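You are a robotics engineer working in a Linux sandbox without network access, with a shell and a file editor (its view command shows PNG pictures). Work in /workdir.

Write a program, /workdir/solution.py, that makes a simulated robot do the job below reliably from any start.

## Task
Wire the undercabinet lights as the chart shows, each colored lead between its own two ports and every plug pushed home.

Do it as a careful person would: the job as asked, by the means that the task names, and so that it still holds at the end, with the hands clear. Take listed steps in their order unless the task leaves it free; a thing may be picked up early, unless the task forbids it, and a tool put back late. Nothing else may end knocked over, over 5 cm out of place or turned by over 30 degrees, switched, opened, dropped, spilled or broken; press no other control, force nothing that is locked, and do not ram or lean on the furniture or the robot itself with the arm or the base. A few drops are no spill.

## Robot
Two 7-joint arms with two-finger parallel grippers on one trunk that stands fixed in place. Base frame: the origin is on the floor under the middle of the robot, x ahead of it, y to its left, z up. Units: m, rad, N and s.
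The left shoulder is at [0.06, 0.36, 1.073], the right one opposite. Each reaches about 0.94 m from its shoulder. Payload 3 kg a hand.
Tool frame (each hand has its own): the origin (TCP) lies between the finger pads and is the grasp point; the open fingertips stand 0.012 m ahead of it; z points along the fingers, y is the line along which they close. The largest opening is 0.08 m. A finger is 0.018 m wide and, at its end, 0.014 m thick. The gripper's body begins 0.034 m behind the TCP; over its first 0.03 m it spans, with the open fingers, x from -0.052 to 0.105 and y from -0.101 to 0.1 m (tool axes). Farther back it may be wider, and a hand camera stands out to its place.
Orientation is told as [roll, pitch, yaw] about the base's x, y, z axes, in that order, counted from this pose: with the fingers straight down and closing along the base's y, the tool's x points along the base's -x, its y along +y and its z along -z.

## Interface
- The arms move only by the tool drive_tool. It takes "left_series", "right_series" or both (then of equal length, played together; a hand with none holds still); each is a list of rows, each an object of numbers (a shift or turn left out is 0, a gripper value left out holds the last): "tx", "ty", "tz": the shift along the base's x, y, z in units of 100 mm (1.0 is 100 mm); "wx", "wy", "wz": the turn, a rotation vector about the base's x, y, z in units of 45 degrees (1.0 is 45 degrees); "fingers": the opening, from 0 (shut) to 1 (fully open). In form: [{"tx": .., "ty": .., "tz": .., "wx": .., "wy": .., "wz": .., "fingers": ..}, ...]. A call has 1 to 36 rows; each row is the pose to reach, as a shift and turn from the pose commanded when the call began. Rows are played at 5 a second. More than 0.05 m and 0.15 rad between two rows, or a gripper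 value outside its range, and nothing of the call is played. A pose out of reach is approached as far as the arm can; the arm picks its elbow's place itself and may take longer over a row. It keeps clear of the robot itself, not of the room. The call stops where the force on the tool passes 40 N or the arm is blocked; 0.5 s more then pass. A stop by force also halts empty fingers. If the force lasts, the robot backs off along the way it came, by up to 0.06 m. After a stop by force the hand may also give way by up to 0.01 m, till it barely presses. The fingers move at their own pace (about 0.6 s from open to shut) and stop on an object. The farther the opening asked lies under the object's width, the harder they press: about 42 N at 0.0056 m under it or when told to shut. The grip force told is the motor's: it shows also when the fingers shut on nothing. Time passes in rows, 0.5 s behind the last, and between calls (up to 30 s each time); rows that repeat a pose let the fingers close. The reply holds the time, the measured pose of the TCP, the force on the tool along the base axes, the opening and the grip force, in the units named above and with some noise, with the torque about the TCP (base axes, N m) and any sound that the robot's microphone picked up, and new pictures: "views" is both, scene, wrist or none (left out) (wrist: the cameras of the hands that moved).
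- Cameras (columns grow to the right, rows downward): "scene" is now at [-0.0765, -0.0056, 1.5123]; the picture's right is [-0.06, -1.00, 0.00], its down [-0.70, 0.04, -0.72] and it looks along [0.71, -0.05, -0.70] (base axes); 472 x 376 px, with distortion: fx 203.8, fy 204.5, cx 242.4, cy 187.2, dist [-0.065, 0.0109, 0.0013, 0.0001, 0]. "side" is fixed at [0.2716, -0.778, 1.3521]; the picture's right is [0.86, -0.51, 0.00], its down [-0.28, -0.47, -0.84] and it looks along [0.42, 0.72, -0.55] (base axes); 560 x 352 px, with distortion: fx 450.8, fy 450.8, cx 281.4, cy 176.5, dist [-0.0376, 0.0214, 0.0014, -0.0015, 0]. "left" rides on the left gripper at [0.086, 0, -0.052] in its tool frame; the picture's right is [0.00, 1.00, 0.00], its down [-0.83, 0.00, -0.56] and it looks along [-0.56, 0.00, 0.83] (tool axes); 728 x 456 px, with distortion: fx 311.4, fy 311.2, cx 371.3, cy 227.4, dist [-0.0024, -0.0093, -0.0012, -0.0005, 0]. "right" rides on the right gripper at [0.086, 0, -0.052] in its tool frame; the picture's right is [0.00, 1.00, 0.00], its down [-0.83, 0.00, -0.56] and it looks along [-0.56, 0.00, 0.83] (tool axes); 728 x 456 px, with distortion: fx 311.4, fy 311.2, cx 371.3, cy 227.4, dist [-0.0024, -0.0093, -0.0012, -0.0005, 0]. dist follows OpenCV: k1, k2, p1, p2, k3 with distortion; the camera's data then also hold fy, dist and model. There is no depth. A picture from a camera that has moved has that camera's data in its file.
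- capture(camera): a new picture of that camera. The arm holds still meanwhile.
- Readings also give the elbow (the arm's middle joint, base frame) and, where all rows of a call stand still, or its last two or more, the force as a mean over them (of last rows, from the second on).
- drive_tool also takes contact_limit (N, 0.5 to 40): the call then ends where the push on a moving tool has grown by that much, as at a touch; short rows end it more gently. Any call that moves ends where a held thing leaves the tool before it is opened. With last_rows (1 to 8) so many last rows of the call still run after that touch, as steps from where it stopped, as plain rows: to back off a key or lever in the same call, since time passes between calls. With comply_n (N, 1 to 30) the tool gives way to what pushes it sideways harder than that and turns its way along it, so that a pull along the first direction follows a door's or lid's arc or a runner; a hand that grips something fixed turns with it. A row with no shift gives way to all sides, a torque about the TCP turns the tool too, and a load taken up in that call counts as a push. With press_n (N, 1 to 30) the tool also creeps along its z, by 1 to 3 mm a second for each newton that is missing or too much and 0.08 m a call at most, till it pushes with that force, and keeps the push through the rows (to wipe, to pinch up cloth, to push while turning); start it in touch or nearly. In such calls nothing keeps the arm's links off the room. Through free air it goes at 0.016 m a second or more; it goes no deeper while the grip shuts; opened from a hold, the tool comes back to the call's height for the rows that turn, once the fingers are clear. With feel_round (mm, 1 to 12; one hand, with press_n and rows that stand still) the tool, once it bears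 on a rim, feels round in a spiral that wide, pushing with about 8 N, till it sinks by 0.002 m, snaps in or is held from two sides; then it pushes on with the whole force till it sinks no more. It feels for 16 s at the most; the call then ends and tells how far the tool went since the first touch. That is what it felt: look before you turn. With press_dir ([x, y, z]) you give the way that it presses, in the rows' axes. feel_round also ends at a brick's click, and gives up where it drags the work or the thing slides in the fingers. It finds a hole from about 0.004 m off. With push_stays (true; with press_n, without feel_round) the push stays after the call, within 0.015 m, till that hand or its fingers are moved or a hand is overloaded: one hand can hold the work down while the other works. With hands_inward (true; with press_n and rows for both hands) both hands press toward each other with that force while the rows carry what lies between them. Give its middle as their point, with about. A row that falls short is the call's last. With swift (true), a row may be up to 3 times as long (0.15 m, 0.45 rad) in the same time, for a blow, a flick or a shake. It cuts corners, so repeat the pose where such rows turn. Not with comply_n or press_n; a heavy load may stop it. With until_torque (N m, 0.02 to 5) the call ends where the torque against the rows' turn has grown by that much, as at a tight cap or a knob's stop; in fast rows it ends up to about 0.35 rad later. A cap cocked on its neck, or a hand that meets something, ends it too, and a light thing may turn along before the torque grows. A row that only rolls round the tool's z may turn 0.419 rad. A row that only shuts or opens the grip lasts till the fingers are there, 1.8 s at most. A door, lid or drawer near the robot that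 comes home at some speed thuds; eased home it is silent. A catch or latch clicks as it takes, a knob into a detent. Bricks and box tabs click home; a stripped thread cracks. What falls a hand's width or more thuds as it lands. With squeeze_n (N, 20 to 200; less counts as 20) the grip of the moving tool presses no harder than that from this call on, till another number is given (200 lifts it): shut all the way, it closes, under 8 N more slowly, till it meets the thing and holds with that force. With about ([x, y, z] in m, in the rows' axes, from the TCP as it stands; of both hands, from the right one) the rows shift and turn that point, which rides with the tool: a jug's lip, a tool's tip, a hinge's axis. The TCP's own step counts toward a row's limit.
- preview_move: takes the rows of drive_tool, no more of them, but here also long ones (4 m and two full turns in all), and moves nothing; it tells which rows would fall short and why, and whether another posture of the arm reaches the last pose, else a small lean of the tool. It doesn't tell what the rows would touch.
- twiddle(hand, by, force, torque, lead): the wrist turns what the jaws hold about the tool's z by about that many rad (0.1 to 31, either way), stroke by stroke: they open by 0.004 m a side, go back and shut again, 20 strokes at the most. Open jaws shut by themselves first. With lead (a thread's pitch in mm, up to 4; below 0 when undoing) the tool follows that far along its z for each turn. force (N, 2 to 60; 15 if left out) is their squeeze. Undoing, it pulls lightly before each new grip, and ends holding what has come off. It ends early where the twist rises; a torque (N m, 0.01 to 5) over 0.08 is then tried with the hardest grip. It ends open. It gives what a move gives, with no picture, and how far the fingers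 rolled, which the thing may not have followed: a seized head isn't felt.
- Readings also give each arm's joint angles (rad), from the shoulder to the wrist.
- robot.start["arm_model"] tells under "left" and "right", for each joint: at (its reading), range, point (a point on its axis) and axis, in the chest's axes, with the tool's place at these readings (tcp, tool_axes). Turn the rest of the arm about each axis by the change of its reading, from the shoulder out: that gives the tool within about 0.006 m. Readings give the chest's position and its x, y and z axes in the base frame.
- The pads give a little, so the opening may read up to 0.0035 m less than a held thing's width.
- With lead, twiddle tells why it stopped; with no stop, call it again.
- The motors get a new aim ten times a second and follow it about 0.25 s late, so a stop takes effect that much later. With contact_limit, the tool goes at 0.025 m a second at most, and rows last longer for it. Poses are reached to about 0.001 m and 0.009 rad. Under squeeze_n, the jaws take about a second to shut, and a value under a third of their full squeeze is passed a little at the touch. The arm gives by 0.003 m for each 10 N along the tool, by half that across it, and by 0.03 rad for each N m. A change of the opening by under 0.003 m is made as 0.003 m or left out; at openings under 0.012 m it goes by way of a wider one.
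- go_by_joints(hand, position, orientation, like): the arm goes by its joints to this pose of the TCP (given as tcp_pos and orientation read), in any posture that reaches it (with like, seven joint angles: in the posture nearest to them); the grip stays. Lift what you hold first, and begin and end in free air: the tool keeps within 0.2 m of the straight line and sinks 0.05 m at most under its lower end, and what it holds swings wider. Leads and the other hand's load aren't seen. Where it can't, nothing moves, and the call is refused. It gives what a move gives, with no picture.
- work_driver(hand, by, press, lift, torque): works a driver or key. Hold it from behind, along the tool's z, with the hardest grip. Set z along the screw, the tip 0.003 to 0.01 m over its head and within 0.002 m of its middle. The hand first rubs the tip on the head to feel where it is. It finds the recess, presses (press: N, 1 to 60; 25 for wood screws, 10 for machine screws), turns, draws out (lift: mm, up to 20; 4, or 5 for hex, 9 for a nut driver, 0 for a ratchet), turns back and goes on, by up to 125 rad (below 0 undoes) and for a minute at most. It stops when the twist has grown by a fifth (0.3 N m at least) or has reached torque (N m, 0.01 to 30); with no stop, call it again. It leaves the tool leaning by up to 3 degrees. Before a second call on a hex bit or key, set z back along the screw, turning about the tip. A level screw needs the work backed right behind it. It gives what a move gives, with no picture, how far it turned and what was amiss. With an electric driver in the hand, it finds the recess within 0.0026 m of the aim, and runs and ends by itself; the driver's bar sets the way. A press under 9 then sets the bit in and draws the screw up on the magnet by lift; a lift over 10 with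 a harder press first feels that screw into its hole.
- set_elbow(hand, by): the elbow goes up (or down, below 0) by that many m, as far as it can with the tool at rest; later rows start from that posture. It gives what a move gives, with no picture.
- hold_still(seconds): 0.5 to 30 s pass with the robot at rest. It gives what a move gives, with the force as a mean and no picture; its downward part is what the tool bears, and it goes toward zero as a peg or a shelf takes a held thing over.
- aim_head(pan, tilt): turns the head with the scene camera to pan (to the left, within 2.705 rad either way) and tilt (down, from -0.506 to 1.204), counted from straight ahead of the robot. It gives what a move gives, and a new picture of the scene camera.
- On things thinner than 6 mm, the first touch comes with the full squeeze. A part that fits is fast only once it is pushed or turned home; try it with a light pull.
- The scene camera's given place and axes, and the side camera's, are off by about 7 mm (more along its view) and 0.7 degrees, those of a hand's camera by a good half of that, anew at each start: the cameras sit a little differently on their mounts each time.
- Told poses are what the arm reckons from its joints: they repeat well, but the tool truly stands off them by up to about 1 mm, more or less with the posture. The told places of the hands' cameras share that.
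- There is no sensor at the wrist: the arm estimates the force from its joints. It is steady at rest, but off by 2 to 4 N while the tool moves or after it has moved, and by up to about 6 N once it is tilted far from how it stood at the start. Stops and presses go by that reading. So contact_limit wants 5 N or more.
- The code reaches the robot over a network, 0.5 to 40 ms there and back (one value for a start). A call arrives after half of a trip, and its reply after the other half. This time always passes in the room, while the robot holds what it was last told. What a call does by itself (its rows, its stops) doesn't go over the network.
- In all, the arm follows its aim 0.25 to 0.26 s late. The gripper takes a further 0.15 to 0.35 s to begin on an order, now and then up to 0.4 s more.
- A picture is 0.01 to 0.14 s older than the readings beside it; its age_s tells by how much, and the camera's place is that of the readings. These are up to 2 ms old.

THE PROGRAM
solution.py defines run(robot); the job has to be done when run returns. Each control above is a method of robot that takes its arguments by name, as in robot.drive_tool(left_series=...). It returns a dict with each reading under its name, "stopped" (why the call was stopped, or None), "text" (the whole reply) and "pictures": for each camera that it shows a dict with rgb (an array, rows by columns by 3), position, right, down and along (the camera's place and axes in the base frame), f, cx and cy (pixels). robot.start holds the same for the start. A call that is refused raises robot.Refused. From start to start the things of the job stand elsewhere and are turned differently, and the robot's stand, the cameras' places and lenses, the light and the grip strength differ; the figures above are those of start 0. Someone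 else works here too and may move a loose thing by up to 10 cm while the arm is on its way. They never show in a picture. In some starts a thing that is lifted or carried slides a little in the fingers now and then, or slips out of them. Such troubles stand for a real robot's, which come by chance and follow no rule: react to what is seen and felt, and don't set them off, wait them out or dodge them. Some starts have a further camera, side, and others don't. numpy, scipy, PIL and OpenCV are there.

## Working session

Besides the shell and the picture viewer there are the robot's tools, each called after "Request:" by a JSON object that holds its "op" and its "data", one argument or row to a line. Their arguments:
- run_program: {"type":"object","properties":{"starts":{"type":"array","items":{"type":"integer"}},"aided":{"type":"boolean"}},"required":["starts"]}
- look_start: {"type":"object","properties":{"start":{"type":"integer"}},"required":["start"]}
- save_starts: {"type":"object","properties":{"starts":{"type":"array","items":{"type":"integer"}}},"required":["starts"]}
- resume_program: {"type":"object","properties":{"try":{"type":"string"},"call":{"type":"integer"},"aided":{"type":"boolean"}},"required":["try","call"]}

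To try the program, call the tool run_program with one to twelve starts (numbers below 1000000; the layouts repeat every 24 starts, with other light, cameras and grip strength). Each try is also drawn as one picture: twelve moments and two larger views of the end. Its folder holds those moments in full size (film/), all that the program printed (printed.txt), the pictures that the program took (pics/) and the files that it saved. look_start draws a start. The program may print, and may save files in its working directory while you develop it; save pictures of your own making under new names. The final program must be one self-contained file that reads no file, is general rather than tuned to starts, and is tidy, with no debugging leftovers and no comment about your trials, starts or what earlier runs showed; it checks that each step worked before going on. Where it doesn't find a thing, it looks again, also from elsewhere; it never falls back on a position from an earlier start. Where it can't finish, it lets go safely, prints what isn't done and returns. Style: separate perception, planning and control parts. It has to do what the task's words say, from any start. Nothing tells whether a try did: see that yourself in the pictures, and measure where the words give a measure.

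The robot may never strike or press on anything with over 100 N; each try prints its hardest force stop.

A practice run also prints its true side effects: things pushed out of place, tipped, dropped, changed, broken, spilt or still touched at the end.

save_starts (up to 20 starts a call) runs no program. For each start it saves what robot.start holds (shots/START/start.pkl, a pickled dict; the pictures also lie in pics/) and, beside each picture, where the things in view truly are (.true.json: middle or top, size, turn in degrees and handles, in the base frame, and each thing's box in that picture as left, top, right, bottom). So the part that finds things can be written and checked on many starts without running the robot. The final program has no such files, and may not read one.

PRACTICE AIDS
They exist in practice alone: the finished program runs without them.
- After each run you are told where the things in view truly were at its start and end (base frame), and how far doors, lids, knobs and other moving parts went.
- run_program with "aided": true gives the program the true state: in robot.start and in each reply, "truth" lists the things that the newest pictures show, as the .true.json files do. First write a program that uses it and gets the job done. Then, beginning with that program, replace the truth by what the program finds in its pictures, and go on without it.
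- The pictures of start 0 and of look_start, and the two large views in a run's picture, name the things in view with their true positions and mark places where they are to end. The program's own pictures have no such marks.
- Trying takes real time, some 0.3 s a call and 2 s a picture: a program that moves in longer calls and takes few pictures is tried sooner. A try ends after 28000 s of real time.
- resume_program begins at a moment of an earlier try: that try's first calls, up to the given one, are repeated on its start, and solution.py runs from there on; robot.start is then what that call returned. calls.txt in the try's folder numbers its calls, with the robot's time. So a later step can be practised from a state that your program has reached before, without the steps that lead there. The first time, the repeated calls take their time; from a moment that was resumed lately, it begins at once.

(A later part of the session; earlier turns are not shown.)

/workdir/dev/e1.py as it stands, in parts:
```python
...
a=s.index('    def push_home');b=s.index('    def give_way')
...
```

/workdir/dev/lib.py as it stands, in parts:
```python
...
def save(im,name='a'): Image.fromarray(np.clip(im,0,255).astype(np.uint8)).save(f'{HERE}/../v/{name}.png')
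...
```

```bash
cd /workdir/dev; cat src/50_grasps.py; cat tail.py
```

```text
# --------------------------------------------------------------------------------------
# Planning: where the hand can go and how it takes hold
# --------------------------------------------------------------------------------------

FINGER_HALF = 0.009  # this and the following: the hand in its tool frame
FINGERTIP = 0.012
FINGER_THICKNESS = 0.014
HAND_BOXES = np.array([[(-0.021, -0.101, -0.2), (0.021, 0.101, -0.034)],
                       [(-0.030, -0.101, -0.2), (0.030, 0.101, -0.060)],
                       [(-0.052, -0.017, -0.2), (0.0, 0.017, -0.045)],
                       [(0.060, -0.016, -0.2), (0.090, 0.016, -0.050)]])
HAND_POINTS = np.array([(x, y, high[2]) for low, high in HAND_BOXES
                        for x in np.linspace(low[0], high[0], 4) for y in np.linspace(low[1], high[1], 7)]
                       + [(0.105, y, -0.072) for y in (-0.016, 0.016)])
SHOULDERS = {"left": np.array([0.06, 0.36, 1.073]), "right": np.array([0.06, -0.36, 1.073])}
HEADING_RANGES = {"left": np.radians([-150, 85]), "right": np.radians([-85, 150])}
WRIST_REACH = 0.70
RELEASE_OPENING = 0.024
LONG_TAIL = 0.07  # with more cord than this between them, a tethered plug no longer follows the fingers
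IMPOSSIBLE = 1000.0


def spare_reach(shoulder, places, axes):
    """How much farther the arm could stretch at these tool poses."""
    along = axes[..., 2]
    offset = places - 0.207 * along - shoulder
    outward = unit(offset - (offset * along).sum(-1, keepdims=True) * along)
    return WRIST_REACH - np.linalg.norm(offset - 0.088 * outward, axis=-1)


def reach_cost(shoulder, places, axes):
    spare = spare_reach(shoulder, places, axes)
    return np.where(spare > 0.0, 0.3 * ramp(spare, 0.04, 0.0) + 0.1 * ramp(spare, 0.3, 0.0), IMPOSSIBLE)


def finger_corners(openings):
    """The corners of the fingertips in the tool frame, for each opening."""
    signs = np.array(list(itertools.product((-1, 1), (-1, 1))))
    corners = np.empty((len(openings), 4, 3))
    corners[..., 0], corners[..., 2] = signs[:, 0] * FINGER_HALF, FINGERTIP
    corners[..., 1] = signs[:, 1] * (openings[:, None] / 2 + FINGER_THICKNESS)
    return corners


def fixture_cost(places, axes, openings):
    """The cost of the hand coming too near the devices, the bench top or its front edge."""
    body = np.einsum("nij,mj->nmi", axes, HAND_POINTS) + places[:, None]
    tips = np.einsum("nij,nmj->nmi", axes, finger_corners(openings)) + places[:, None]
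    points = np.concatenate([body, tips], 1)
    room = np.maximum(-points[..., 0], points[..., 2] - DEVICE_TOP).min(1)
    room = np.minimum(room, body[..., 2].min(1) - 0.012)
    refused = (room < 0.003) | (places[:, 0] < 0.01 - BENCH_DEPTH)
    return np.where(refused, IMPOSSIBLE, 0.5 * ramp(room, 0.008, 0.003))


def bare_places(views, shoulder):
    """Two places of the bench top, free of leads, that the hand on this shoulder can touch."""
    outward = np.sign(shoulder[1]) * np.arange(0.14, 0.4, 0.01)
    places = np.array(list(itertools.product(np.arange(0.04 - BENCH_DEPTH, -0.064, 0.01), outward, [0.0])))
    costs = share_of_leads(views, places) + 0.02 * (abs(places[:, 1]) + reach_cost(shoulder, places, FINGERS_DOWN))
    first = places[costs.argmin()]
    return first, places[(costs + (np.linalg.norm(places - first, axis=1) < 0.06)).argmin()]


def spheres_of(plug, body=True, cord=slice(None)):
    """Rows of centre, radius, and the costs of meeting the sphere with a finger or the hand's body."""
    rows = [(*centre, CORD_RADIUS, 6.0, 0.3) for centre in plug.cord[cord]]
    if body:
        cost = 12.0 if plug.port is None else 100.0
        rows += [(*plug.pose.apply((x, 0.0, 0.0)), radius, cost, cost) for x, radius in (
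            (0.021, 0.003), (0.008, 0.008), (0.001, 0.008), (-0.006, 0.008), (-0.016, 0.0045), (-0.021, 0.004))]
    return np.reshape(rows, (-1, 6))


def clutter_cost(places, axes, openings, spheres, margin=0.0):
    """The cost of what the hand would land on or shut in, coming down along its fingers."""
    near = (spheres[:, :2] > places[:, :2].min(0) - 0.13) & (spheres[:, :2] < places[:, :2].max(0) + 0.13)
    spheres = spheres[near.all(1)]
    local = (spheres[:, :3] - places[:, None]) @ axes
    radii, finger_costs, body_costs = spheres[:, 3:].T
    x, y, z = np.moveaxis(local, 2, 0)
    outer = np.reshape(openings, (-1, 1)) / 2 + FINGER_THICKNESS + 0.012 * ramp(z, -0.006, -0.026)
    room = np.maximum.reduce([abs(x) - FINGER_HALF, abs(y) - outer, z - FINGERTIP + 0.002]) - radii
    cost = (finger_costs * ramp(room, 0.005 + margin, -0.002) ** 2).max(1, initial=0.0)
    high = spheres[:, 2] > 0.015
    for start, end in HAND_BOXES:
        room = np.maximum(start - local[:, high], local[:, high] - end).max(-1) - radii[high]
        cost += (body_costs[high] * ramp(room, 0.004, -0.001) ** 2).max(1, initial=0.0)
    return cost


def hanging_loop(left, right):
    """The plan view of a springy lead between the poses of its left and right plug."""
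    start, end = (pose.apply((SLEEVE_END, 0.0, 0.0))[:2] for pose in (left, right))
    s = (np.arange(40) + 0.5) / 40
    straight = left.heading + np.pi + (np.pi + right.heading - left.heading) * s
    bends = np.stack([s * (1 - s), s * (1 - s) * (1 - 2 * s)], 1)

    def cord(shape):
        angles = straight + bends @ shape
        return start + np.cumsum(np.stack([np.cos(angles), np.sin(angles)], 1), 0) * CORD_LENGTH / len(s)

    shape = least_squares(lambda shape: np.r_[cord(shape)[-1] - end, 0.0005 * shape], np.zeros(2), max_nfev=20).x
    return np.vstack([left.p[:2], start, cord(shape), right.p[:2]])


def covering(points, places, headings, doubt):
    """From 0 to 1: how likely these points (plan view) keep the fingers off plugs that lie so."""
    x, y = np.moveaxis((points - places[..., None, :2]) @ frame(headings)[..., :2, :2], -1, 0)
    room = np.maximum(abs(x + 0.004) - 0.011, abs(y) - 0.026).min(-1, initial=1.0)
    return ramp(room, doubt, -doubt / 2)


@dataclass(frozen=True, eq=False)
class Scene:
    """What the planner knows; misses are tool poses at which taking hold has failed."""

    plugs: list
    ports: np.ndarray
    chart: list
    shoulders: dict
    misses: list

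    def partners(self, plug):
        return [other for other in self.plugs if other.colour == plug.colour and other is not plug]

    def is_tethered(self, plug):
        return any(other.port is not None for other in self.partners(plug))

    def ports_for(self, colour):
        return self.ports[np.array(self.chart) == colour]

    def spheres_around(self, plug, partner_cord=slice(None)):
        """The spheres of all the other plugs and their cords."""
        return np.vstack([np.zeros((0, 6))] + [
            spheres_of(other, cord=partner_cord if other.colour == plug.colour else slice(None))
            for other in self.plugs if other is not plug])

    def cords_to_come(self, plug):
        """The plan view of where the other unfinished leads will hang."""
        unfinished = {other.colour for other in self.plugs if other.port is None} - {plug.colour}
        loops = [hanging_loop(*map(home_pose, self.ports_for(colour))) for colour in unfinished]
        return np.vstack([np.zeros((0, 2)), *loops])

    def repetition_cost(self, places, axes):
        return sum(3.0 * (np.linalg.norm(places - miss.p, axis=1) < 0.008) * (axes[..., 1] @ miss.axes[:, 1] > 0.97)
                   for miss in self.misses)


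@dataclass(frozen=True, eq=False)
class Grasp:
    """A way to take hold.

    widths are the least and most that the shut fingers may read, tail is the length of cord
    between them and the plug, and grip the plug's pose in the tool frame once they are shut.
    """

    side: str
    tool: Pose
    opening: float
    widths: tuple
    tail: float
    grip: Pose
    cost: float

    @property
    def on_cord(self):
        return self.tail > 0.0


class Holds:
    """The many ways to close the fingers on one spot (a pose along a lead), as arrays."""

    def __init__(self, plug, spot, tail, spheres, scene, reverse=False):
        self.tail, on_cord = tail, tail > 0.0
        twists = [0, -10, 10, -20, 20, -32, 32] if plug.port is None else [0]
        twist, tilt, slack, raised = (a.ravel() for a in np.meshgrid(
            np.radians(twists), np.radians([6, 12, 18, 24]), (0.013, 0.007), [0.0] if on_cord else (0.0, 0.004)))
        heading, rise = (spot.heading + np.pi, -spot.rise) if reverse else (spot.heading, spot.rise)
        self.width = 2 * (CORD_RADIUS if on_cord else PLUG_HALF * abs(frame(heading)[:, 1] @ spot.axes[:, 1:]).sum())
        self.headings = wrap(heading + twist)
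        self.axes = tool_axes(self.headings, tilt + rise)
        self.openings = self.width / np.cos(twist) + 2 * FINGER_HALF * np.tan(abs(twist)) + slack
        sag = -np.einsum("nj,nmj->nm", self.axes[:, 2], finger_corners(self.openings)).min(1)
        lowest = (max(0.0, spot.p[2] - 0.016) if on_cord
                  else max(0.0012, spot.p[2] - 0.006 - FINGER_HALF * abs(np.sin(rise))))
        self.places = spot.p - 0.007 * self.axes[..., 2]
        self.places[:, 2] = lowest + raised + sag
        self.clutter = clutter_cost(self.places, self.axes, self.openings, spheres)
        self.costs = (0.8 * (twist / 0.5) ** 2 + 1.5 * abs(tilt - np.radians(12)) + 0.4 * (slack < 0.01)
                      + 1.5 * (raised > 0) + fixture_cost(self.places, self.axes, self.openings) + self.clutter
                      + scene.repetition_cost(self.places, self.axes))
        plug_places = spot.p + frame(twist) @ (plug.pose.p - spot.p)
        self.grip_places = np.einsum("nji,nj->ni", self.axes, plug_places - self.places)
        self.grip_axes = self.axes.transpose(0, 2, 1) @ frame(plug.pose.heading + twist, plug.pose.rise)

    def widths(self, k):
        """A plug may lie on an edge and so be held across its corners, but not together with a cord."""
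        if self.tail > 0.0:
            return 0.0008, 0.0145
        return 2 * PLUG_HALF - 0.0035, self.width + 0.002 if self.clutter[k] > 3.0 else PLUG_DIAGONAL

    def best(self, side, shoulder, extra_costs):
        low, high = HEADING_RANGES[side]
        usable = (self.headings > low) & (self.headings < high)
        costs = np.where(usable, self.costs + reach_cost(shoulder, self.places, self.axes), IMPOSSIBLE) + extra_costs
        k = costs.argmin()
        return Grasp(side, Pose(self.places[k], self.axes[k]), self.openings[k], self.widths(k), self.tail,
                     Pose(self.grip_places[k], self.grip_axes[k]), costs[k])


def body_spot(plug, along):
    return plug.pose @ Pose(np.array([along, 0.0, 0.0]), np.eye(3))


def cord_stations(plug):
    """Every other point of the plug's cord: its number, and the length of cord up to it."""
    return [(k, path_length(plug.cord[:k + 1])) for k in range(1, len(plug.cord) - 2, 2)]


def cord_spot(plug, k):
    x, y, z = unit(plug.cord[k - 1] - plug.cord[k + 1])
    return Pose(plug.cord[k], frame(np.arctan2(y, x), np.clip(np.arcsin(z), -0.2, 0.2)))


def wiring_grasp(plug, mouth, scene):
    """The best grasp with which one hand can take the plug and push it into this port."""
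    spheres = np.vstack([scene.spheres_around(plug), spheres_of(plug, False, slice(12, None))])
    grasps = []
    for along, extra in ((-0.002, 0.0), (-0.005, 0.15), (-0.008, 0.7)):
        holds = Holds(plug, body_spot(plug, along), 0.0, spheres, scene)
        axes = holds.grip_axes.transpose(0, 2, 1)
        places = home_pose(mouth).p - np.einsum("nij,nj->ni", axes, holds.grip_places)
        at_port = extra + fixture_cost(places, axes, np.full(len(places), RELEASE_OPENING))
        grasps += [holds.best(side, shoulder, at_port + reach_cost(shoulder, places + (0.01, 0.0, 0.0), axes))
                   for side, shoulder in scene.shoulders.items()]
    return min(grasps, key=lambda grasp: grasp.cost)


def moving_grasps(plug, spot, tail, spheres, scene, extra_cost):
    """Each hand's best grasp at a spot; where the lead runs along the row, either way round."""
    reversals = (False, True) if abs(spot.heading) > 1.0 else (False,)
    ways = [Holds(plug, spot, tail, spheres, scene, reverse) for reverse in reversals]
    return [holds.best(side, shoulder, extra_cost) for holds in ways for side, shoulder in scene.shoulders.items()]


def shifting_grasps(plug, scene):
    """Grasps on the plug, or on its cord where the plug goes along with the hand."""
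    spheres = scene.spheres_around(plug)
    spots = [(cord_spot(plug, k), tail, 0.6 + 20 * tail) for k, tail in cord_stations(plug)
             if tail < LONG_TAIL or not scene.is_tethered(plug)]
    if not plug.hidden:
        spots += [(body_spot(plug, along), 0.0, 20 * abs(along)) for along in (0.008, 0.001, -0.006, -0.011)]
    return [grasp for spot, tail, extra in spots for grasp in moving_grasps(plug, spot, tail, spheres, scene, extra)]


def towing_grasps(plug, scene):
    """Grasps far along a half wired lead, from which its loose plug can only trail behind."""
    if not scene.is_tethered(plug):
        return []
    ends = [plug, *scene.partners(plug)]
    others = np.vstack([spheres_of(other, cord=slice(0 if other in ends else None)) for other in scene.plugs])
    own = np.vstack([spheres_of(end, body=False) for end in ends])
    grasps = []
    for end in ends:
        for k, run in cord_stations(end):
            if run >= LONG_TAIL:
                spot, tail = cord_spot(end, k), run if end is plug else CORD_LENGTH - run
                spheres = np.vstack([others, own[np.linalg.norm(own[:, :3] - spot.p, axis=1) > 0.025]])
                grasps += moving_grasps(plug, spot, tail, spheres, scene, 6.0 * tail)
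    return grasps


def unplugging_grasps(plug, scene):
    return [wiring_grasp(plug, scene.ports[plug.port], scene)]


def depth_under_cords(plug, scene):
    """How far a plug has to be drawn back to get its nose from under the cords that cross it."""
    cords = np.vstack([other.cord[12 if other is plug else 0:] for other in scene.plugs])
    x, y, _ = plug.pose.inverse().apply(cords).T
    crossing = (abs(y) < 0.008) & (x > 0.0) & (x < PIN_TIP + 0.004)
    return (PIN_TIP + 0.007 - x[crossing]).max(initial=0.0)


def stretch_cost(places, grasp, plug, scene):
    """The cost of the hand going so far that the cord tightens against a wired partner."""
    anchors = [other.cord[0] for other in scene.partners(plug) if other.port is not None]
    stretch = sum(np.linalg.norm(places - anchor, axis=1) for anchor in anchors) / (CORD_LENGTH - grasp.tail)
    return 8.0 * ramp(stretch, 0.7, 0.88) + IMPOSSIBLE * (stretch > 0.88)


def towing_place(grasp, plug, mouth, scene):
    """Where to draw a cord so that its plug trails out into the open: the tool's pose and its cost."""
    _, y, z = grasp.tool.p
    places = np.array(list(itertools.product(np.arange(-0.215, -0.06, 0.015), y + np.arange(-0.3, 0.301, 0.02),
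                                             [z + 0.015])))
    axes = np.tile(grasp.tool.axes, (len(places), 1, 1))
    trail, length = (plug.pose.p - places) * (1.0, 1.0, 0.0), grasp.tail - SLEEVE_END
    spots = np.c_[(places + length * unit(trail))[:, :2], np.full(len(places), 2 * PLUG_HALF)]
    drawn = np.linalg.norm(trail, axis=1) - length
    costs = 20.0 * ramp(drawn, 0.06, -0.03) + 4.0 * abs(spots[:, 1] - mouth[1]) + 4.0 * ramp(spots[:, 0], -0.12, -0.04)
    costs += stretch_cost(places, grasp, plug, scene) + reach_cost(scene.shoulders[grasp.side], places, axes)
    costs += fixture_cost(places, axes, np.full(len(places), grasp.opening))

    few = np.argsort(costs)[:60]
    spheres = scene.spheres_around(plug, partner_cord=slice(14))
    costs = costs[few] + 0.5 * clutter_cost(places[few], axes[few], grasp.opening, spheres)
    costs += 0.5 * clutter_cost(spots[few], tool_axes(np.arctan2(trail[few, 1], trail[few, 0])), 0.027, spheres, 0.02)
    return Pose(places[few[costs.argmin()]], grasp.tool.axes), costs.min()


def resting_place(grasp, plug, mouth, scene):
    """Where to lay a held plug so that it is easy to wire: the tool's pose and its cost.

    A plug that comes out of its port goes next to its partner, which takes their cord off other leads.
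    """
    x, y, heading = (a.ravel() for a in np.meshgrid(np.arange(-0.185, -0.06, 0.015),
                                                    plug.pose.p[1] + np.arange(-0.15, 0.151, 0.015),
                                                    np.radians([0, -25, 25, -60, 60])))
    spots = np.stack([x, y, np.full_like(x, PLUG_HALF)], 1)
    held = grasp.tool @ grasp.grip
    turn = wrap(heading - held.heading)
    axes = frame(turn) @ grasp.tool.axes
    places = spots + frame(turn) @ (grasp.tool.p - held.p)
    places[:, 2] = grasp.tool.p[2] + 0.001 - (0.0 if grasp.on_cord else max(held.p[2] - PLUG_HALF, 0.0))
    slack = grasp.on_cord * np.linalg.norm(grasp.grip.p)
    moved = np.linalg.norm(spots - plug.pose.p, axis=1)
    goal = mouth if plug.port is None else scene.partners(plug)[0].pose.p

    costs = 2.0 * moved + 4.0 * ramp(moved, 0.02 + 0.5 * slack, 0.01) + 4.0 * abs(y - goal[1]) + 1.2 * heading ** 2
    costs += 0.3 * abs(turn) + ramp(x, -0.1, -0.06) * (1.0 + 6.0 * abs(heading)) + 0.5 * ramp(x, -0.155, -0.185)
    pull = np.linalg.norm(places - plug.pose.p, axis=1) - np.linalg.norm(grasp.tool.p - plug.pose.p)
    costs += ramp(grasp.tail, 0.04, 0.09) * (8.0 * ramp(pull, 0.06, 0.0) + 2.0 * abs(turn))
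    for partner in scene.partners(plug):
        span = np.linalg.norm(spots - partner.pose.p, axis=1)
        own_side = (y - partner.pose.p[1]) * np.sign(mouth[1] - scene.ports_for(plug.colour)[:, 1].mean())
        costs += 5.0 * ramp(span, 0.19, 0.28) + 2.0 * ramp(span, 0.07, 0.03)
        costs += 3.0 * ramp(own_side, 0.06, 0.02) + 4.0 * ramp(own_side, 0.02, -0.04)
    low, high = HEADING_RANGES[grasp.side]
    tool_heading = Pose(grasp.tool.p, grasp.tool.axes @ FINGERS_DOWN).heading + turn
    costs[(tool_heading < low) | (tool_heading > high) | (abs(turn) > 2.4)] = IMPOSSIBLE
    costs += fixture_cost(places, axes, np.full(len(places), grasp.opening))
    costs += stretch_cost(places, grasp, plug, scene) + reach_cost(scene.shoulders[grasp.side], places, axes)
    usual = tool_axes(0.0, np.radians(18))
    onward = [np.minimum(spare_reach(shoulder, spots + 0.008 * UP, usual), 0.02)
              for shoulder in scene.shoulders.values() if spare_reach(shoulder, mouth + 0.008 * UP, usual) > -0.01]
    costs += 30.0 * (0.02 - np.max(onward or [0.0], 0))

    few = np.argsort(costs)[:400]
    spheres = scene.spheres_around(plug, partner_cord=slice(14))
    costs = costs[few] + 0.5 * clutter_cost(places[few], axes[few], grasp.opening, spheres)
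    costs += clutter_cost(spots[few] + (-0.003, 0.0, 0.007), tool_axes(heading[few], np.radians(12)),
                          0.027, spheres, margin=0.012 + 0.2 * slack)
    costs += 4.0 * covering(scene.cords_to_come(plug), spots[few], heading[few], 0.02)
    best = few[costs.argmin()]
    return Pose(places[best], axes[best]), costs.min()




# ---- development logging ----
import pickle as _pk, time as _tm, traceback as _tb
_L=[];_N=[0];_T=[0.0];_f=open('log.txt','w');_JOB=[None];_TR=[None]
def _log(*a):
    _f.write(' '.join(str(np.round(x,4).tolist()) if isinstance(x,(np.ndarray,float)) else str(x) for x in a)+'\n');_f.flush()
class _Robot:
    def __init__(s,r): s.r=r;s.start=r.start;s.Refused=r.Refused
    def __getattr__(s,n):
        def call(**k):
            rep=getattr(s.r,n)(**k);_N[0]+=1;_T[0]=rep.get('time_s',_T[0])
            if rep.get('truth'): _TR[0]=rep['truth']
            o={a:b for a,b in k.items() if not a.endswith('_series')}
            x=[l for l in rep['text'].split('\n') if any(w in l for w in('heard','short','felt','feel','note'))]
            sd=[a[:-7] for a in k if a.endswith('_series')]
            _log('  #%d'%_N[0],n,'t',_T[0],[(a[0],len(k[a+'_series'])) for a in sd],o or '',*[(np.array(rep[a+'_tcp_pos']).tolist(),np.round(rep[a+'_wrist_force']).tolist(),rep[a+'_gripper_width']) for a in sd if len(sd)==1],rep.get('stopped') or '',x or '')
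            return rep
        return call
def _pp(p): return '%s h%.0f r%.0f'%(np.round(p.p*1000,1).tolist(),np.degrees(p.heading),np.degrees(p.rise))
def _vs(v): return dict(p=v.pose.p,axes=v.pose.axes,told=v.told,opening=v.opening,mount=(v.mount.p,v.mount.axes))
def _ps(p): return (p.colour,p.pose.p,p.pose.axes,p.cord,p.port,p.hidden,p.gaps)
def _es(e): return dict(kind=e.kind,plug=_ps(e.plug),port=e.port,side=e.grasp.side,tool=(e.grasp.tool.p,e.grasp.tool.axes),opening=e.grasp.opening,tail=e.grasp.tail,widths=e.grasp.widths,grip=(e.grasp.grip.p,e.grasp.grip.axes),cost=e.cost,rest=e.rest and (e.rest.p,e.rest.axes))
def _el(e): return '%s->%d %s %s cost %.2f plug %s open %.0f tilt %.0f tw %.0f grip %s'%(e.plug.colour,e.port,e.grasp.side,e.kind.upper() if e.rest is None else e.kind.upper()+' '+_pp(e.rest@e.grasp.grip) if e.kind!=TOW else 'TOW tail %.0f from %s to %s'%(1000*e.grasp.tail,(e.grasp.tool.p*1000).round(),(e.rest.p*1000).round()),e.cost,_pp(e.plug.pose),e.grasp.opening*1000,np.degrees(np.arcsin(e.grasp.grip.axes[2,0])),np.degrees(wrap((e.grasp.tool@e.grasp.grip).heading-e.plug.pose.heading)),np.round(e.grasp.grip.p*1000,1).tolist())
def _wrap(o,n,after):
    f=o[n] if isinstance(o,dict) else getattr(o,n)
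    def g(*a,**k):
        t=_tm.process_time()
        try: r=f(*a,**k)
        except (Setback,Trouble) as e:
            _log('!!',n,type(e).__name__,e);raise
        after(r,_tm.process_time()-t,*a);return r
    o.__setitem__(n,g) if isinstance(o,dict) else setattr(o,n,g)
def _rec(kind,**k):
    _L.append(dict(kind=kind,call=_N[0],t=_T[0],truth=_TR[0],**k))
def _a_view(r,t,v,pic,*a): v.told=(tuple(pic['position']),tuple(pic['along']),_N[0])
_wrap(View,'__init__',_a_view)
def _a_cal(r,t,j,*a): _log('calibrated',t,*[(a.side,np.round(a.mount.p*1000,1).tolist(),np.round(a.bench.p*1000,1).tolist(),float(round(np.degrees(a.bench.heading),2))) for a in j.arms])
_wrap(Setup,'find_bench',_a_cal);_wrap(Setup,'find_ports',_a_cal);_wrap(Setup,'read_chart',lambda *a:0)
def _a_ports(r,t,j):
    _log('ports',r[0][:,1],r[0][0,2],''.join(c[0] if c!='black' else 'k' for c in r[1]));_rec('setup',ports=r[0],chart=r[1],arms={a.side:(a.mount.p,a.mount.axes,a.bench.p,a.bench.axes) for a in j.arms})
_wrap(Setup,'ports_and_chart',_a_ports)
def _a_survey(r,t,j):
    e,scene,views=r;plugs=scene.plugs;_log('SURVEY',sum(x['kind']=='survey' for x in _L),'cpu %.1f'%t,'views',len(views),'plugs',len(plugs),[p.colour for p in plugs if p.hidden] or '','filled',sorted(j.filled),e and _el(e));_rec('survey',views=[_vs(v) for v in views],plugs=[_ps(p) for p in plugs],errand=e and _es(e),filled=set(j.filled),tries=dict(j.tries),misses=[(m.p,m.axes) for m in j.misses])
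_wrap(Wiring,'survey',_a_survey)
def _a_look(r,t,j,places):
    if places is INSPECTION:
        _rec('inspect',views=[_vs(v) for v in r]);_log('INSPECT',(1000*standing_out(r,j.ports)).round(1).tolist())
_wrap(Wiring,'look_from',_a_look)
def _a_hover(r,t,h): _rec('hover',view=_vs(r))
_wrap(Handling,'hover',_a_hover)
def _a_conf(r,t,*a): _log(' confirm cpu %.1f'%t,_el(r[0]));_rec('confirm',errand=_es(r[0]))
_wrap(Wiring,'confirm',_a_conf);Wiring.confirm=staticmethod(Wiring.confirm)
_wrap(Handling,'take',lambda r,t,h,e:_rec('take',tool=(h.arm.pose.p,h.arm.pose.axes),grip=(h.grip.p,h.grip.axes)))
def _a_line(r,t,h,m): _rec('line',view=_vs(r),tool=(h.arm.pose.p,h.arm.pose.axes),grip=(h.grip.p,h.grip.axes),side=h.arm.side)
_wrap(Handling,'line_up',_a_line);_wrap(globals(),'pin_height_error',lambda r,*a:abs(r)>0.0015 and _log(' PIN %.1f'%(1000*r)))
def _a_push(r,t,h,m): _log(' PUSH','ok' if r else 'FAILED',_pp(h.plug_pose));_rec('push',ok=r,tool=(h.arm.pose.p,h.arm.pose.axes))
_wrap(Handling,'push_home',_a_push);_wrap(Handling,'set_down',lambda *a:0);_wrap(Handling,'withdraw',lambda r,*a:r or _log(' STUCK'));_wrap(Handling,'let_go',lambda r,t,h,*a:h.tugged_out and _log(' POPPED'))
_wrap(Handling,'press_home',lambda r,t,h,m:_log(' PRESS',_pp(h.plug_pose),h.arm.force.round()))
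_wrap(Seat,'has_shifted',lambda r,t,s,v:r and _log(' CREPT y %.3f by %.1f'%(s.plug.points[:,1].mean(),1000*(s.plug.retreat(v)-s.front.retreat(v)))))
_wrap(Handling,'slip_out',lambda r,t,h,d:d>0 and not h.grasp.on_cord and _log(' SLIP %.0f'%(1000*d)))
_wrap(globals(),'pinches_cord',lambda r,t,v,c,m:r and _log(' PINCH',c))
_run=run
def run(robot):
    try: _run(_Robot(robot))
    except Exception: _log(_tb.format_exc());print(_tb.format_exc()[-600:])
    _log('END',_T[0]);_pk.dump(_L,open('log.pkl','wb'))
_wrap(Handling,'release',lambda r,t,h:_tb.extract_stack()[-3].name=='press_afresh' and _log(' AFRESH'))
```

```bash
cd /workdir/dev; cat lib.py mont.py; ls ../runs/030_start8026/pics | grep png | tr '\n' ' '; grep -n -v -E "drive_tool$|capture$" ../runs/030_start8026/calls.txt | head -40
```

```text
import glob,json,pickle,os,sys,time
from PIL import Image
HERE=os.path.dirname(os.path.abspath(__file__))
for _f in sorted(glob.glob(HERE+'/src/*.py')): exec(compile(open(_f).read(),_f,'exec'))
def picture(path):
    d=json.load(open(path.replace('.png','.json')));d['rgb']=np.array(Image.open(path).convert('RGB'));return d
def truth(s):
    T={}
    for f in glob.glob(f'{HERE}/../shots/{s%24}/pics/*.true.json'):
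        for t in json.load(open(f))['things']:
            if 'plug' in t['name']: T[(t['name'].split()[0],tuple(t['centre']))]=t
    return [(k[0],np.array(k[1]),np.radians(t['yaw']+90),t['tilt']) for k,t in T.items()]
def save(im,name='a'): Image.fromarray(np.clip(im,0,255).astype(np.uint8)).save(f'{HERE}/../v/{name}.png')
RGB={'red':(255,40,40),'yellow':(255,220,0),'blue':(40,100,255),'black':(200,0,200),'white':(255,255,255),'green':(0,220,0)}
def paint(v):
    return sum(np.clip(v.evidence[c][...,None]*0.5+0.5,0,1)*(v.evidence[c][...,None]>-0.9)*(abs(v.evidence[c][...,None])>1e-6)*np.clip(v.evidence[c][...,None]+0.3,0,1)*np.array(RGB[c]) for c in COLOURS)
def crop_overlay(v,pose,size=0.045,px=300,img=None):
    c=v.project(pose.p);r=size*v.pixels_per_metre(pose.p);k=px/(2*r)
    M=np.array([[k,0,px/2-k*c[0]],[0,k,px/2-k*c[1]]])
    im=cv2.warpAffine(v.rgb if img is None else img,M,(px,px),flags=cv2.INTER_CUBIC)
    for q in v.project(np.vstack([outline(pose,v.pose.p)[0],pose.apply([[PIN_TIP,0,0]])])):
        cv2.circle(im,tuple(np.round(M@np.r_[q,1]).astype(int)),1,(0,255,255),-1)
    return im
def grid(tiles,cols):
    tiles=list(tiles)+[tiles[0]*0]*(-len(tiles)%cols)
    return np.vstack([np.hstack(tiles[i:i+cols]) for i in range(0,len(tiles),cols)])
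def rr(p):
    h,r,ro=Rotation.from_matrix(p.axes).as_euler('ZYX',degrees=True);return -r,ro
def draw_leads(v,items):
    im=v.rgb.copy()
    for c,p,cord in items:
        cv2.polylines(im,[(v.project(cord)*8).round().astype(np.int32)],False,(0,255,255) if c!='white' else (0,0,255),1,cv2.LINE_AA,3)
        for q in v.project(outline(p,v.pose.p)[0]): cv2.circle(im,tuple(np.round(q).astype(int)),0,(0,255,255) if c!='white' else (0,0,255),-1)
    return im
def topview(plugs,ports,errand=None,k=1500,extra=()):
    im=np.full((int(0.33*k),int(1.0*k),3),(150,125,95),np.uint8)
    f=lambda P:(np.stack([(0.5-np.asarray(P)[...,1])*k,(0.03-np.asarray(P)[...,0])*k],-1)*8).round().astype(np.int32)
    cv2.line(im,(0,int(.03*k)),(k,int(.03*k)),(0,0,0))
    for p in ports: cv2.circle(im,tuple(f(p)),24,(0,0,0),-1,cv2.LINE_AA,3)
    col=dict(RGB,black=(0,0,0))
    for p in plugs:
        cv2.polylines(im,[f(p.cord)],False,col[p.colour],4,cv2.LINE_AA,3)
        cv2.fillConvexPoly(im,f(p.pose.apply([(.014,.007,0),(.024,0,0),(.014,-.007,0),(-.012,-.007,0),(-.024,0,0),(-.012,.007,0)])),col[p.colour],cv2.LINE_AA,3)
    for e in extra: cv2.polylines(im,[f(e)],False,(255,255,255),1,cv2.LINE_AA,3)
    if errand:
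        g=errand.grasp
        for T in [g.tool]+([errand.rest] if errand.rest else []):
            for s in (-1,1): cv2.polylines(im,[f(T.apply([(x,s*(g.opening/2+y),.012) for x,y in((-.009,0),(.009,0),(.009,.014),(-.009,.014))]))],True,(0,255,255),1,cv2.LINE_AA,3)
            cv2.polylines(im,[f(T.apply([(-.021,-.101,-.034),(.021,-.101,-.034),(.021,.101,-.034),(-.021,.101,-.034)]))],True,(0,255,255),1,cv2.LINE_AA,3)
        cv2.circle(im,tuple(f(ports[errand.port])),48,(0,255,255),1,cv2.LINE_AA,3)
    return im
class Run:
    def __init__(s,name):
        s.dir=f'{HERE}/../runs/{name}';s.L=pickle.load(open(s.dir+'/log.pkl','rb'));s.files={}
        for f in sorted(glob.glob(s.dir+'/pics/*.json')):
            if 'true' in f: continue
            d=json.load(open(f));s.files.setdefault((tuple(d['position']),tuple(d['along'])),[]).append(f[:-5]+'.png')
        s.order={}
        for e in s.L:
            if e['kind']=='setup': s.ports=e['ports'];s.chart=e['chart'];s.bench={k:Pose(*a[2:]) for k,a in e['arms'].items()};s.sh={k:b.inverse().apply(SHOULDERS[k]) for k,b in s.bench.items()}
            for v in e.get('views',[])+([e['view']] if 'view' in e else []): s.order.setdefault(v['told'][:2],set()).add(v['told'][2])
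    def view(s,v):
        fs=s.files[v['told'][:2]];calls=sorted(s.order[v['told'][:2]]);f=fs[len(fs)-len(calls)+calls.index(v['told'][2])]
        r=View(picture(f),v['opening'],Pose(*v['mount']));r.pose=Pose(v['p'],v['axes']);r.file=f;return r
    def plug(s,p,V=None): return Plug(p[0],Pose(p[1],p[2]),p[3],p[6] if len(p)>6 else p[3][fused_evidence(V,p[0],p[3])<0.25] if V and not p[5] else p[3][:0],*p[4:6])
    def errand(s,e):
        return Errand(e.get('kind') or (WIRE if e['rest'] is None else SHIFT),s.plug(e['plug']),e['port'],Grasp(e['side'],Pose(*e['tool']),e['opening'],e.get('widths',(0.01,0.016)),e.get('tail',0.01*bool(e.get('on_cord'))),Pose(*e['grip']),e['cost']),e['cost'],e['rest'] and Pose(*e['rest']))
    def of(s,kind): return [(i,e) for i,e in enumerate(s.L) if e['kind']==kind]
    def scene(s,e,V=None): return Scene([s.plug(p,V) for p in e['plugs']],s.ports,s.chart,s.sh,[Pose(*m) for m in e.get('misses',[])])
def el(e): return e and '%s->%d %s %s cost %.2f plug %s h%.0f tilt %.0f'%(e.plug.colour,e.port,e.grasp.side,'WIRE' if e.rest is None else e.kind.upper()+' %s h%.0f d%.0f'%(((e.rest@e.grasp.grip).p[:2]*1000).round(),np.degrees((e.rest@e.grasp.grip).heading),1000*np.linalg.norm(e.grasp.grip.p)),e.cost,(e.plug.pose.p*1000).round(),np.degrees(e.plug.pose.heading),np.degrees(np.arcsin(e.grasp.grip.axes[2,0])))

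def tries_of(e): return Counter({(p,k if isinstance(k,str) else SHIFT if k else WIRE):n for (p,k),n in e.get('tries',{}).items()})
import sys
from PIL import Image
# usage: mont.py out cols scale files...
out,cols,sc=sys.argv[1],int(sys.argv[2]),float(sys.argv[3])
ims=[Image.open(f).convert('RGB') for f in sys.argv[4:]]
ims=[i.resize((int(i.size[0]*sc),int(i.size[1]*sc)),Image.LANCZOS) for i in ims]
W=max(i.size[0] for i in ims);H=max(i.size[1] for i in ims)
M=Image.new('RGB',(W*cols,H*((len(ims)+cols-1)//cols)))
for k,i in enumerate(ims): M.paste(i,((k%cols)*W,(k//cols)*H))
M.save(out)
000_left.png 000_right.png 000_scene.png 000_side.png 001_left.png 001_right.png 002_left.png 002_right.png 003_left.png 003_right.png 004_left.png 004_right.png 022_left.png 022_right.png 023_left.png 023_right.png 024_left.png 024_right.png 026_left.png 026_right.png 027_left.png 027_right.png 029_left.png 029_right.png 031_right.png 038_right.png 044_left.png 044_right.png 046_left.png 046_right.png 048_right.png 055_right.png 061_left.png 061_right.png 063_left.png 063_right.png 066_right.png 072_right.png 078_left.png 078_right.png 079_left.png 079_right.png 081_right.png 088_right.png 094_left.png 094_right.png 095_left.png 095_right.png 097_left.png 104_left.png 109_left.png 109_right.png 111_left.png 111_right.png 113_left.png 124_left.png 124_right.png 125_left.png 125_right.png 128_left.png 133_left.png 139_left.png 139_right.png 140_left.png 140_right.png 143_left.png 149_left.png 154_left.png 154_right.png 155_left.png 155_right.png 158_right.png 163_right.png 169_left.png 169_right.png 170_left.png 170_right.png 172_right.png 178_right.png 183_left.png 183_right.png 184_left.png 184_right.png 187_left.png 196_left.png 196_right.png 197_left.png 197_right.png 199_left.png 205_left.png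 210_left.png 210_right.png 211_left.png 211_right.png 213_left.png 222_left.png 222_right.png 223_left.png 223_right.png 226_left.png 229_left.png 229_right.png 230_left.png 230_right.png 232_left.png 241_left.png 241_right.png 242_left.png 242_right.png 244_left.png 254_left.png 254_right.png 255_left.png 255_right.png 257_left.png 266_left.png 266_right.png 267_left.png 267_right.png 269_left.png 280_left.png 280_right.png 281_left.png 281_right.png 283_left.png 292_left.png 292_right.png 293_left.png 293_right.png 297_left.png 297_right.png 298_left.png 298_right.png 300_left.png 309_left.png 309_right.png 310_left.png 310_right.png 312_left.png 317_left.png 317_right.png 318_left.png 318_right.png 320_left.png 329_left.png 329_right.png 330_left.png 330_right.png 331_left.png 331_right.png 332_left.png 332_right.png 334_left.png 334_right.png 335_left.png 335_right.png 
```

```bash
cd /workdir/dev; P=../runs/030_start8026/pics; python - <<'E'
from PIL import Image, ImageDraw
P='../runs/030_start8026/pics'
ns=[94,109,124,139,183,196,210,222,229,241,254,266,280,292,309,329]
M=Image.new('RGB',(4*480,4*300))
for k,n in enumerate(ns):
    im=Image.open(f'{P}/{n:03d}_left.png').convert('RGB').rotate(180).crop((30,80,630,456)).resize((480,300),Image.LANCZOS)
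    ImageDraw.Draw(im).text((5,285),str(n),fill='white')
    M.paste(im,((k%4)*480,(k//4)*300))
M.save('../v/a.png')
E
```

```text
(no output)
```

View /workdir/v/a.png

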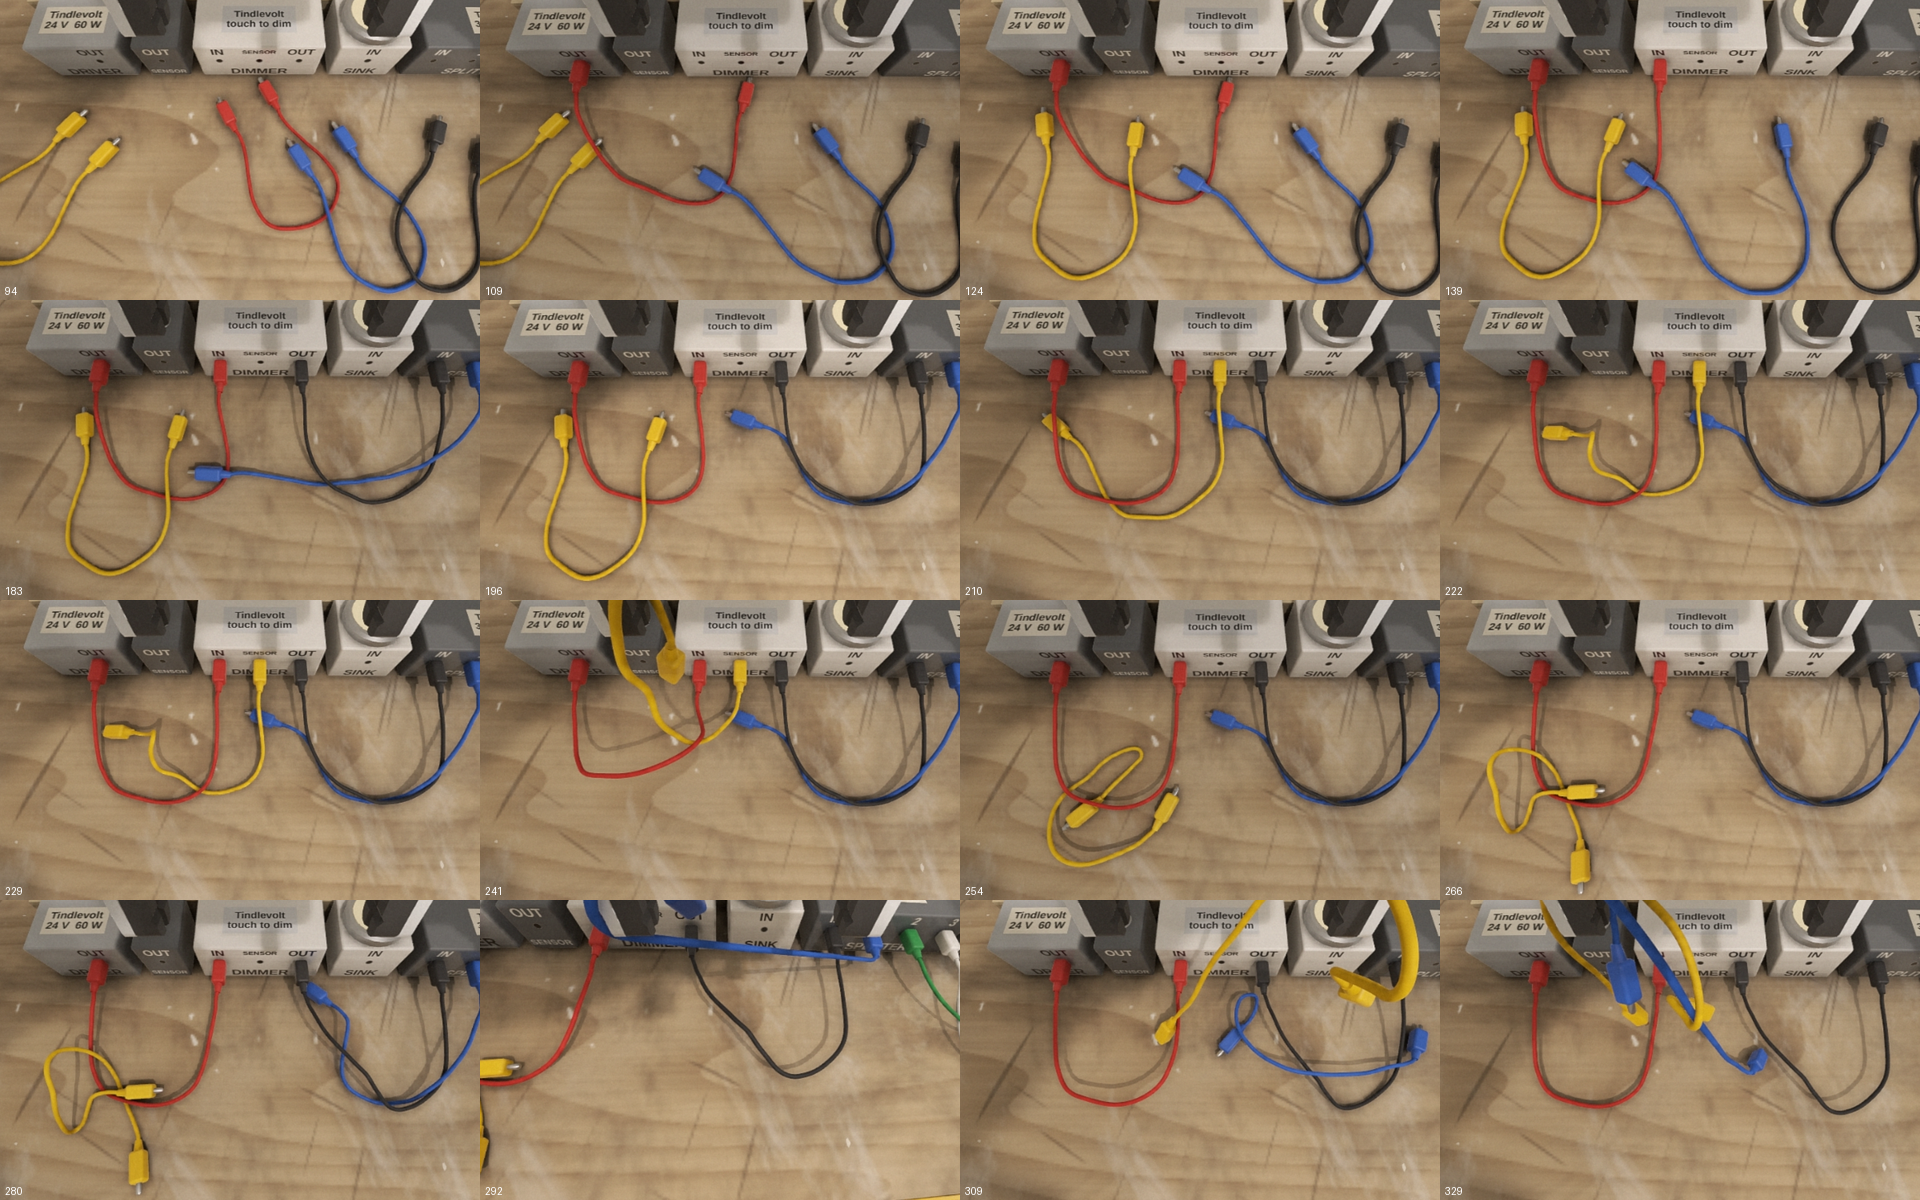

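```bash
cd /workdir/dev; python - <<'E'
from PIL import Image, ImageDraw
P='../runs/030_start8026/pics'
ns=[232,241,283,292,300,309,320,329,335]
M=Image.new('RGB',(3*640,3*400))
for k,n in enumerate(ns):
    im=Image.open(f'{P}/{n:03d}_left.png').convert('RGB').rotate(180).resize((640,400),Image.LANCZOS)
    ImageDraw.Draw(im).text((5,385),str(n),fill='white')
    M.paste(im,((k%3)*640,(k//3)*400))
M.save('../v/a.png')
E
cat src/70_arms.py
```

```text
# --------------------------------------------------------------------------------------
# Control: moving the arms
# --------------------------------------------------------------------------------------

FULL_OPENING = 0.08
ROWS_PER_SECOND = 5
TRAVEL, CARRY, CREEP = 0.24, 0.16, 0.025  # speeds in m/s
LANDING = "thud"  # how a thing sounds that has fallen


@dataclass(frozen=True, eq=False)
class Step:
    """Go straight to a tool pose (None: stay), with the fingers set to this opening."""

    pose: Pose | None = None
    speed: float = TRAVEL
    opening: float | None = None


class Arm:
    """One arm: its readings, its commanded pose, and its own reckoning of camera and bench."""

    def __init__(self, side, readings):
        self.side = side
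        self.sign = 1.0 if side == "left" else -1.0
        self.bench = SAME_PLACE
        self.mount = SAME_PLACE
        self.read(readings)
        self.aim = self.measured

    def read(self, readings):
        turn = Rotation.from_euler("xyz", readings[f"{self.side}_orientation"]).as_matrix()
        self.measured = Pose(np.array(readings[f"{self.side}_tcp_pos"], float), turn @ FINGERS_DOWN)
        self.opening = readings[f"{self.side}_gripper_width"]
        self.force = np.array(readings[f"{self.side}_wrist_force"], float)

    @property
    def pose(self):
        return self.bench.inverse() @ self.measured

    @property
    def shoulder(self):
        return self.bench.inverse().apply(SHOULDERS[self.side])

    def is_at(self, pose, distance, angle):
        return (np.linalg.norm(pose.p - self.pose.p) < distance
                and np.linalg.norm(turn_between(pose.axes, self.pose.axes)) < angle)

    def view(self, picture, opening=None):
        return View(picture, self.opening if opening is None else opening, self.mount, self.bench.inverse())

    def within_reach(self, pose):
        """The pose, drawn toward the shoulder as far as the arm's length asks."""
        lack = max(0.02 - spare_reach(self.shoulder, pose.p, pose.axes), 0.0)
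        return pose.shifted(1.2 * lack * unit((self.shoulder - pose.p) * (1.0, 1.0, 0.0)))

    def waypoints(self, steps):
        """One pose (base frame) and opening for each row."""
        points, start = [], self.aim
        for step in steps:
            end = start if step.pose is None else self.bench @ step.pose
            shift, turn = end.p - start.p, turn_between(start.axes, end.axes)
            count = int(np.ceil(max(np.linalg.norm(shift) * ROWS_PER_SECOND / step.speed,
                                    np.linalg.norm(turn) / 0.145, 1.0)))
            points += [(Pose(start.p + share * shift, Rotation.from_rotvec(share * turn).as_matrix() @ start.axes),
                        step.opening) for share in np.arange(1, count + 1) / count]
            start = end
        return points

    def row(self, pose, opening):
        values = np.r_[(pose.p - self.aim.p) / 0.1, turn_between(self.aim.axes, pose.axes) / (np.pi / 4)]
        row = dict(zip(("tx", "ty", "tz", "wx", "wy", "wz"), values.tolist()))
        return row if opening is None else {**row, "fingers": float(ramp(opening, 0.0, FULL_OPENING))}


class Arms:
    """Both arms, driven together; falls counts the things heard to land meanwhile."""

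    def __init__(self, robot):
        self.robot = robot
        self.falls = 0
        self.by_side = {side: Arm(side, robot.start) for side in SIDES}

    def __iter__(self):
        return iter(self.by_side.values())

    def other(self, arm):
        return next(other for other in self if other is not arm)

    def move(self, plans, pressing=False, look=False, **options):
        """Play each arm's steps and return the last reply; a stop ends the move."""
        paths = {arm: arm.waypoints(steps) for arm, steps in plans.items()}
        length = max(map(len, paths.values()))
        for first in range(0, length, 36):
            rows = range(first, min(first + 36, length))
            pieces = {arm: [path[min(k, len(path) - 1)] for k in rows] for arm, path in paths.items()}
            series = {f"{arm.side}_series": [arm.row(*point) for point in piece] for arm, piece in pieces.items()}
            views = {"views": "wrist"} if look and rows.stop == length else {}
            reply = self.robot.drive_tool(**series, **views, **options)
            self.falls += LANDING in reply["text"]
            for arm in self:
                arm.read(reply)
            for arm, piece in pieces.items():
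                arm.aim = piece[-1][0]
                strayed = not pressing and not arm.is_at(arm.bench.inverse() @ arm.aim, 0.0016, 0.025)
                if reply["stopped"] or strayed or "press_n" in options:
                    arm.aim = arm.measured
            if reply["stopped"]:
                break
        return reply

    def photograph(self, plans):
        """Move, come to rest, and return a picture from each hand that was given steps."""
        reply = self.move({arm: steps + [Step()] for arm, steps in plans.items()}, look=True)
        pictures = reply.get("pictures") or {}
        return {arm: pictures.get(arm.side) or self.capture(arm) for arm in plans}

    def capture(self, arm):
        """A picture from a hand at rest; its next rows then count from where it truly came to stand."""
        arm.aim = arm.measured
        return self.robot.capture(camera=arm.side)["pictures"][arm.side]


def touch_bench(arms, places):
    """Touch the bench top lightly at a place for each arm, and return how high each found it."""

    def fingertips_at(arm, height, speed):
        return [Step(Pose(places[arm] + (height + FINGERTIP) * UP, FINGERS_DOWN), speed, 0.0)]

    tops = {}
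    for height in (0.07, 0.03):
        arms.move({arm: fingertips_at(arm, height, TRAVEL) for arm in arms})
    for arm in arms:
        if not arms.move({arm: fingertips_at(arm, -0.02, 0.5 * CREEP)}, contact_limit=7.0)["stopped"]:
            arms.move({each: fingertips_at(each, 0.1, CARRY) for each in arms})
            raise Trouble("the bench top is not where it seemed to be")
        tops[arm] = arm.pose.p[2] - FINGERTIP
        arms.move({arm: fingertips_at(arm, 0.07, CARRY)})
    return tops
```

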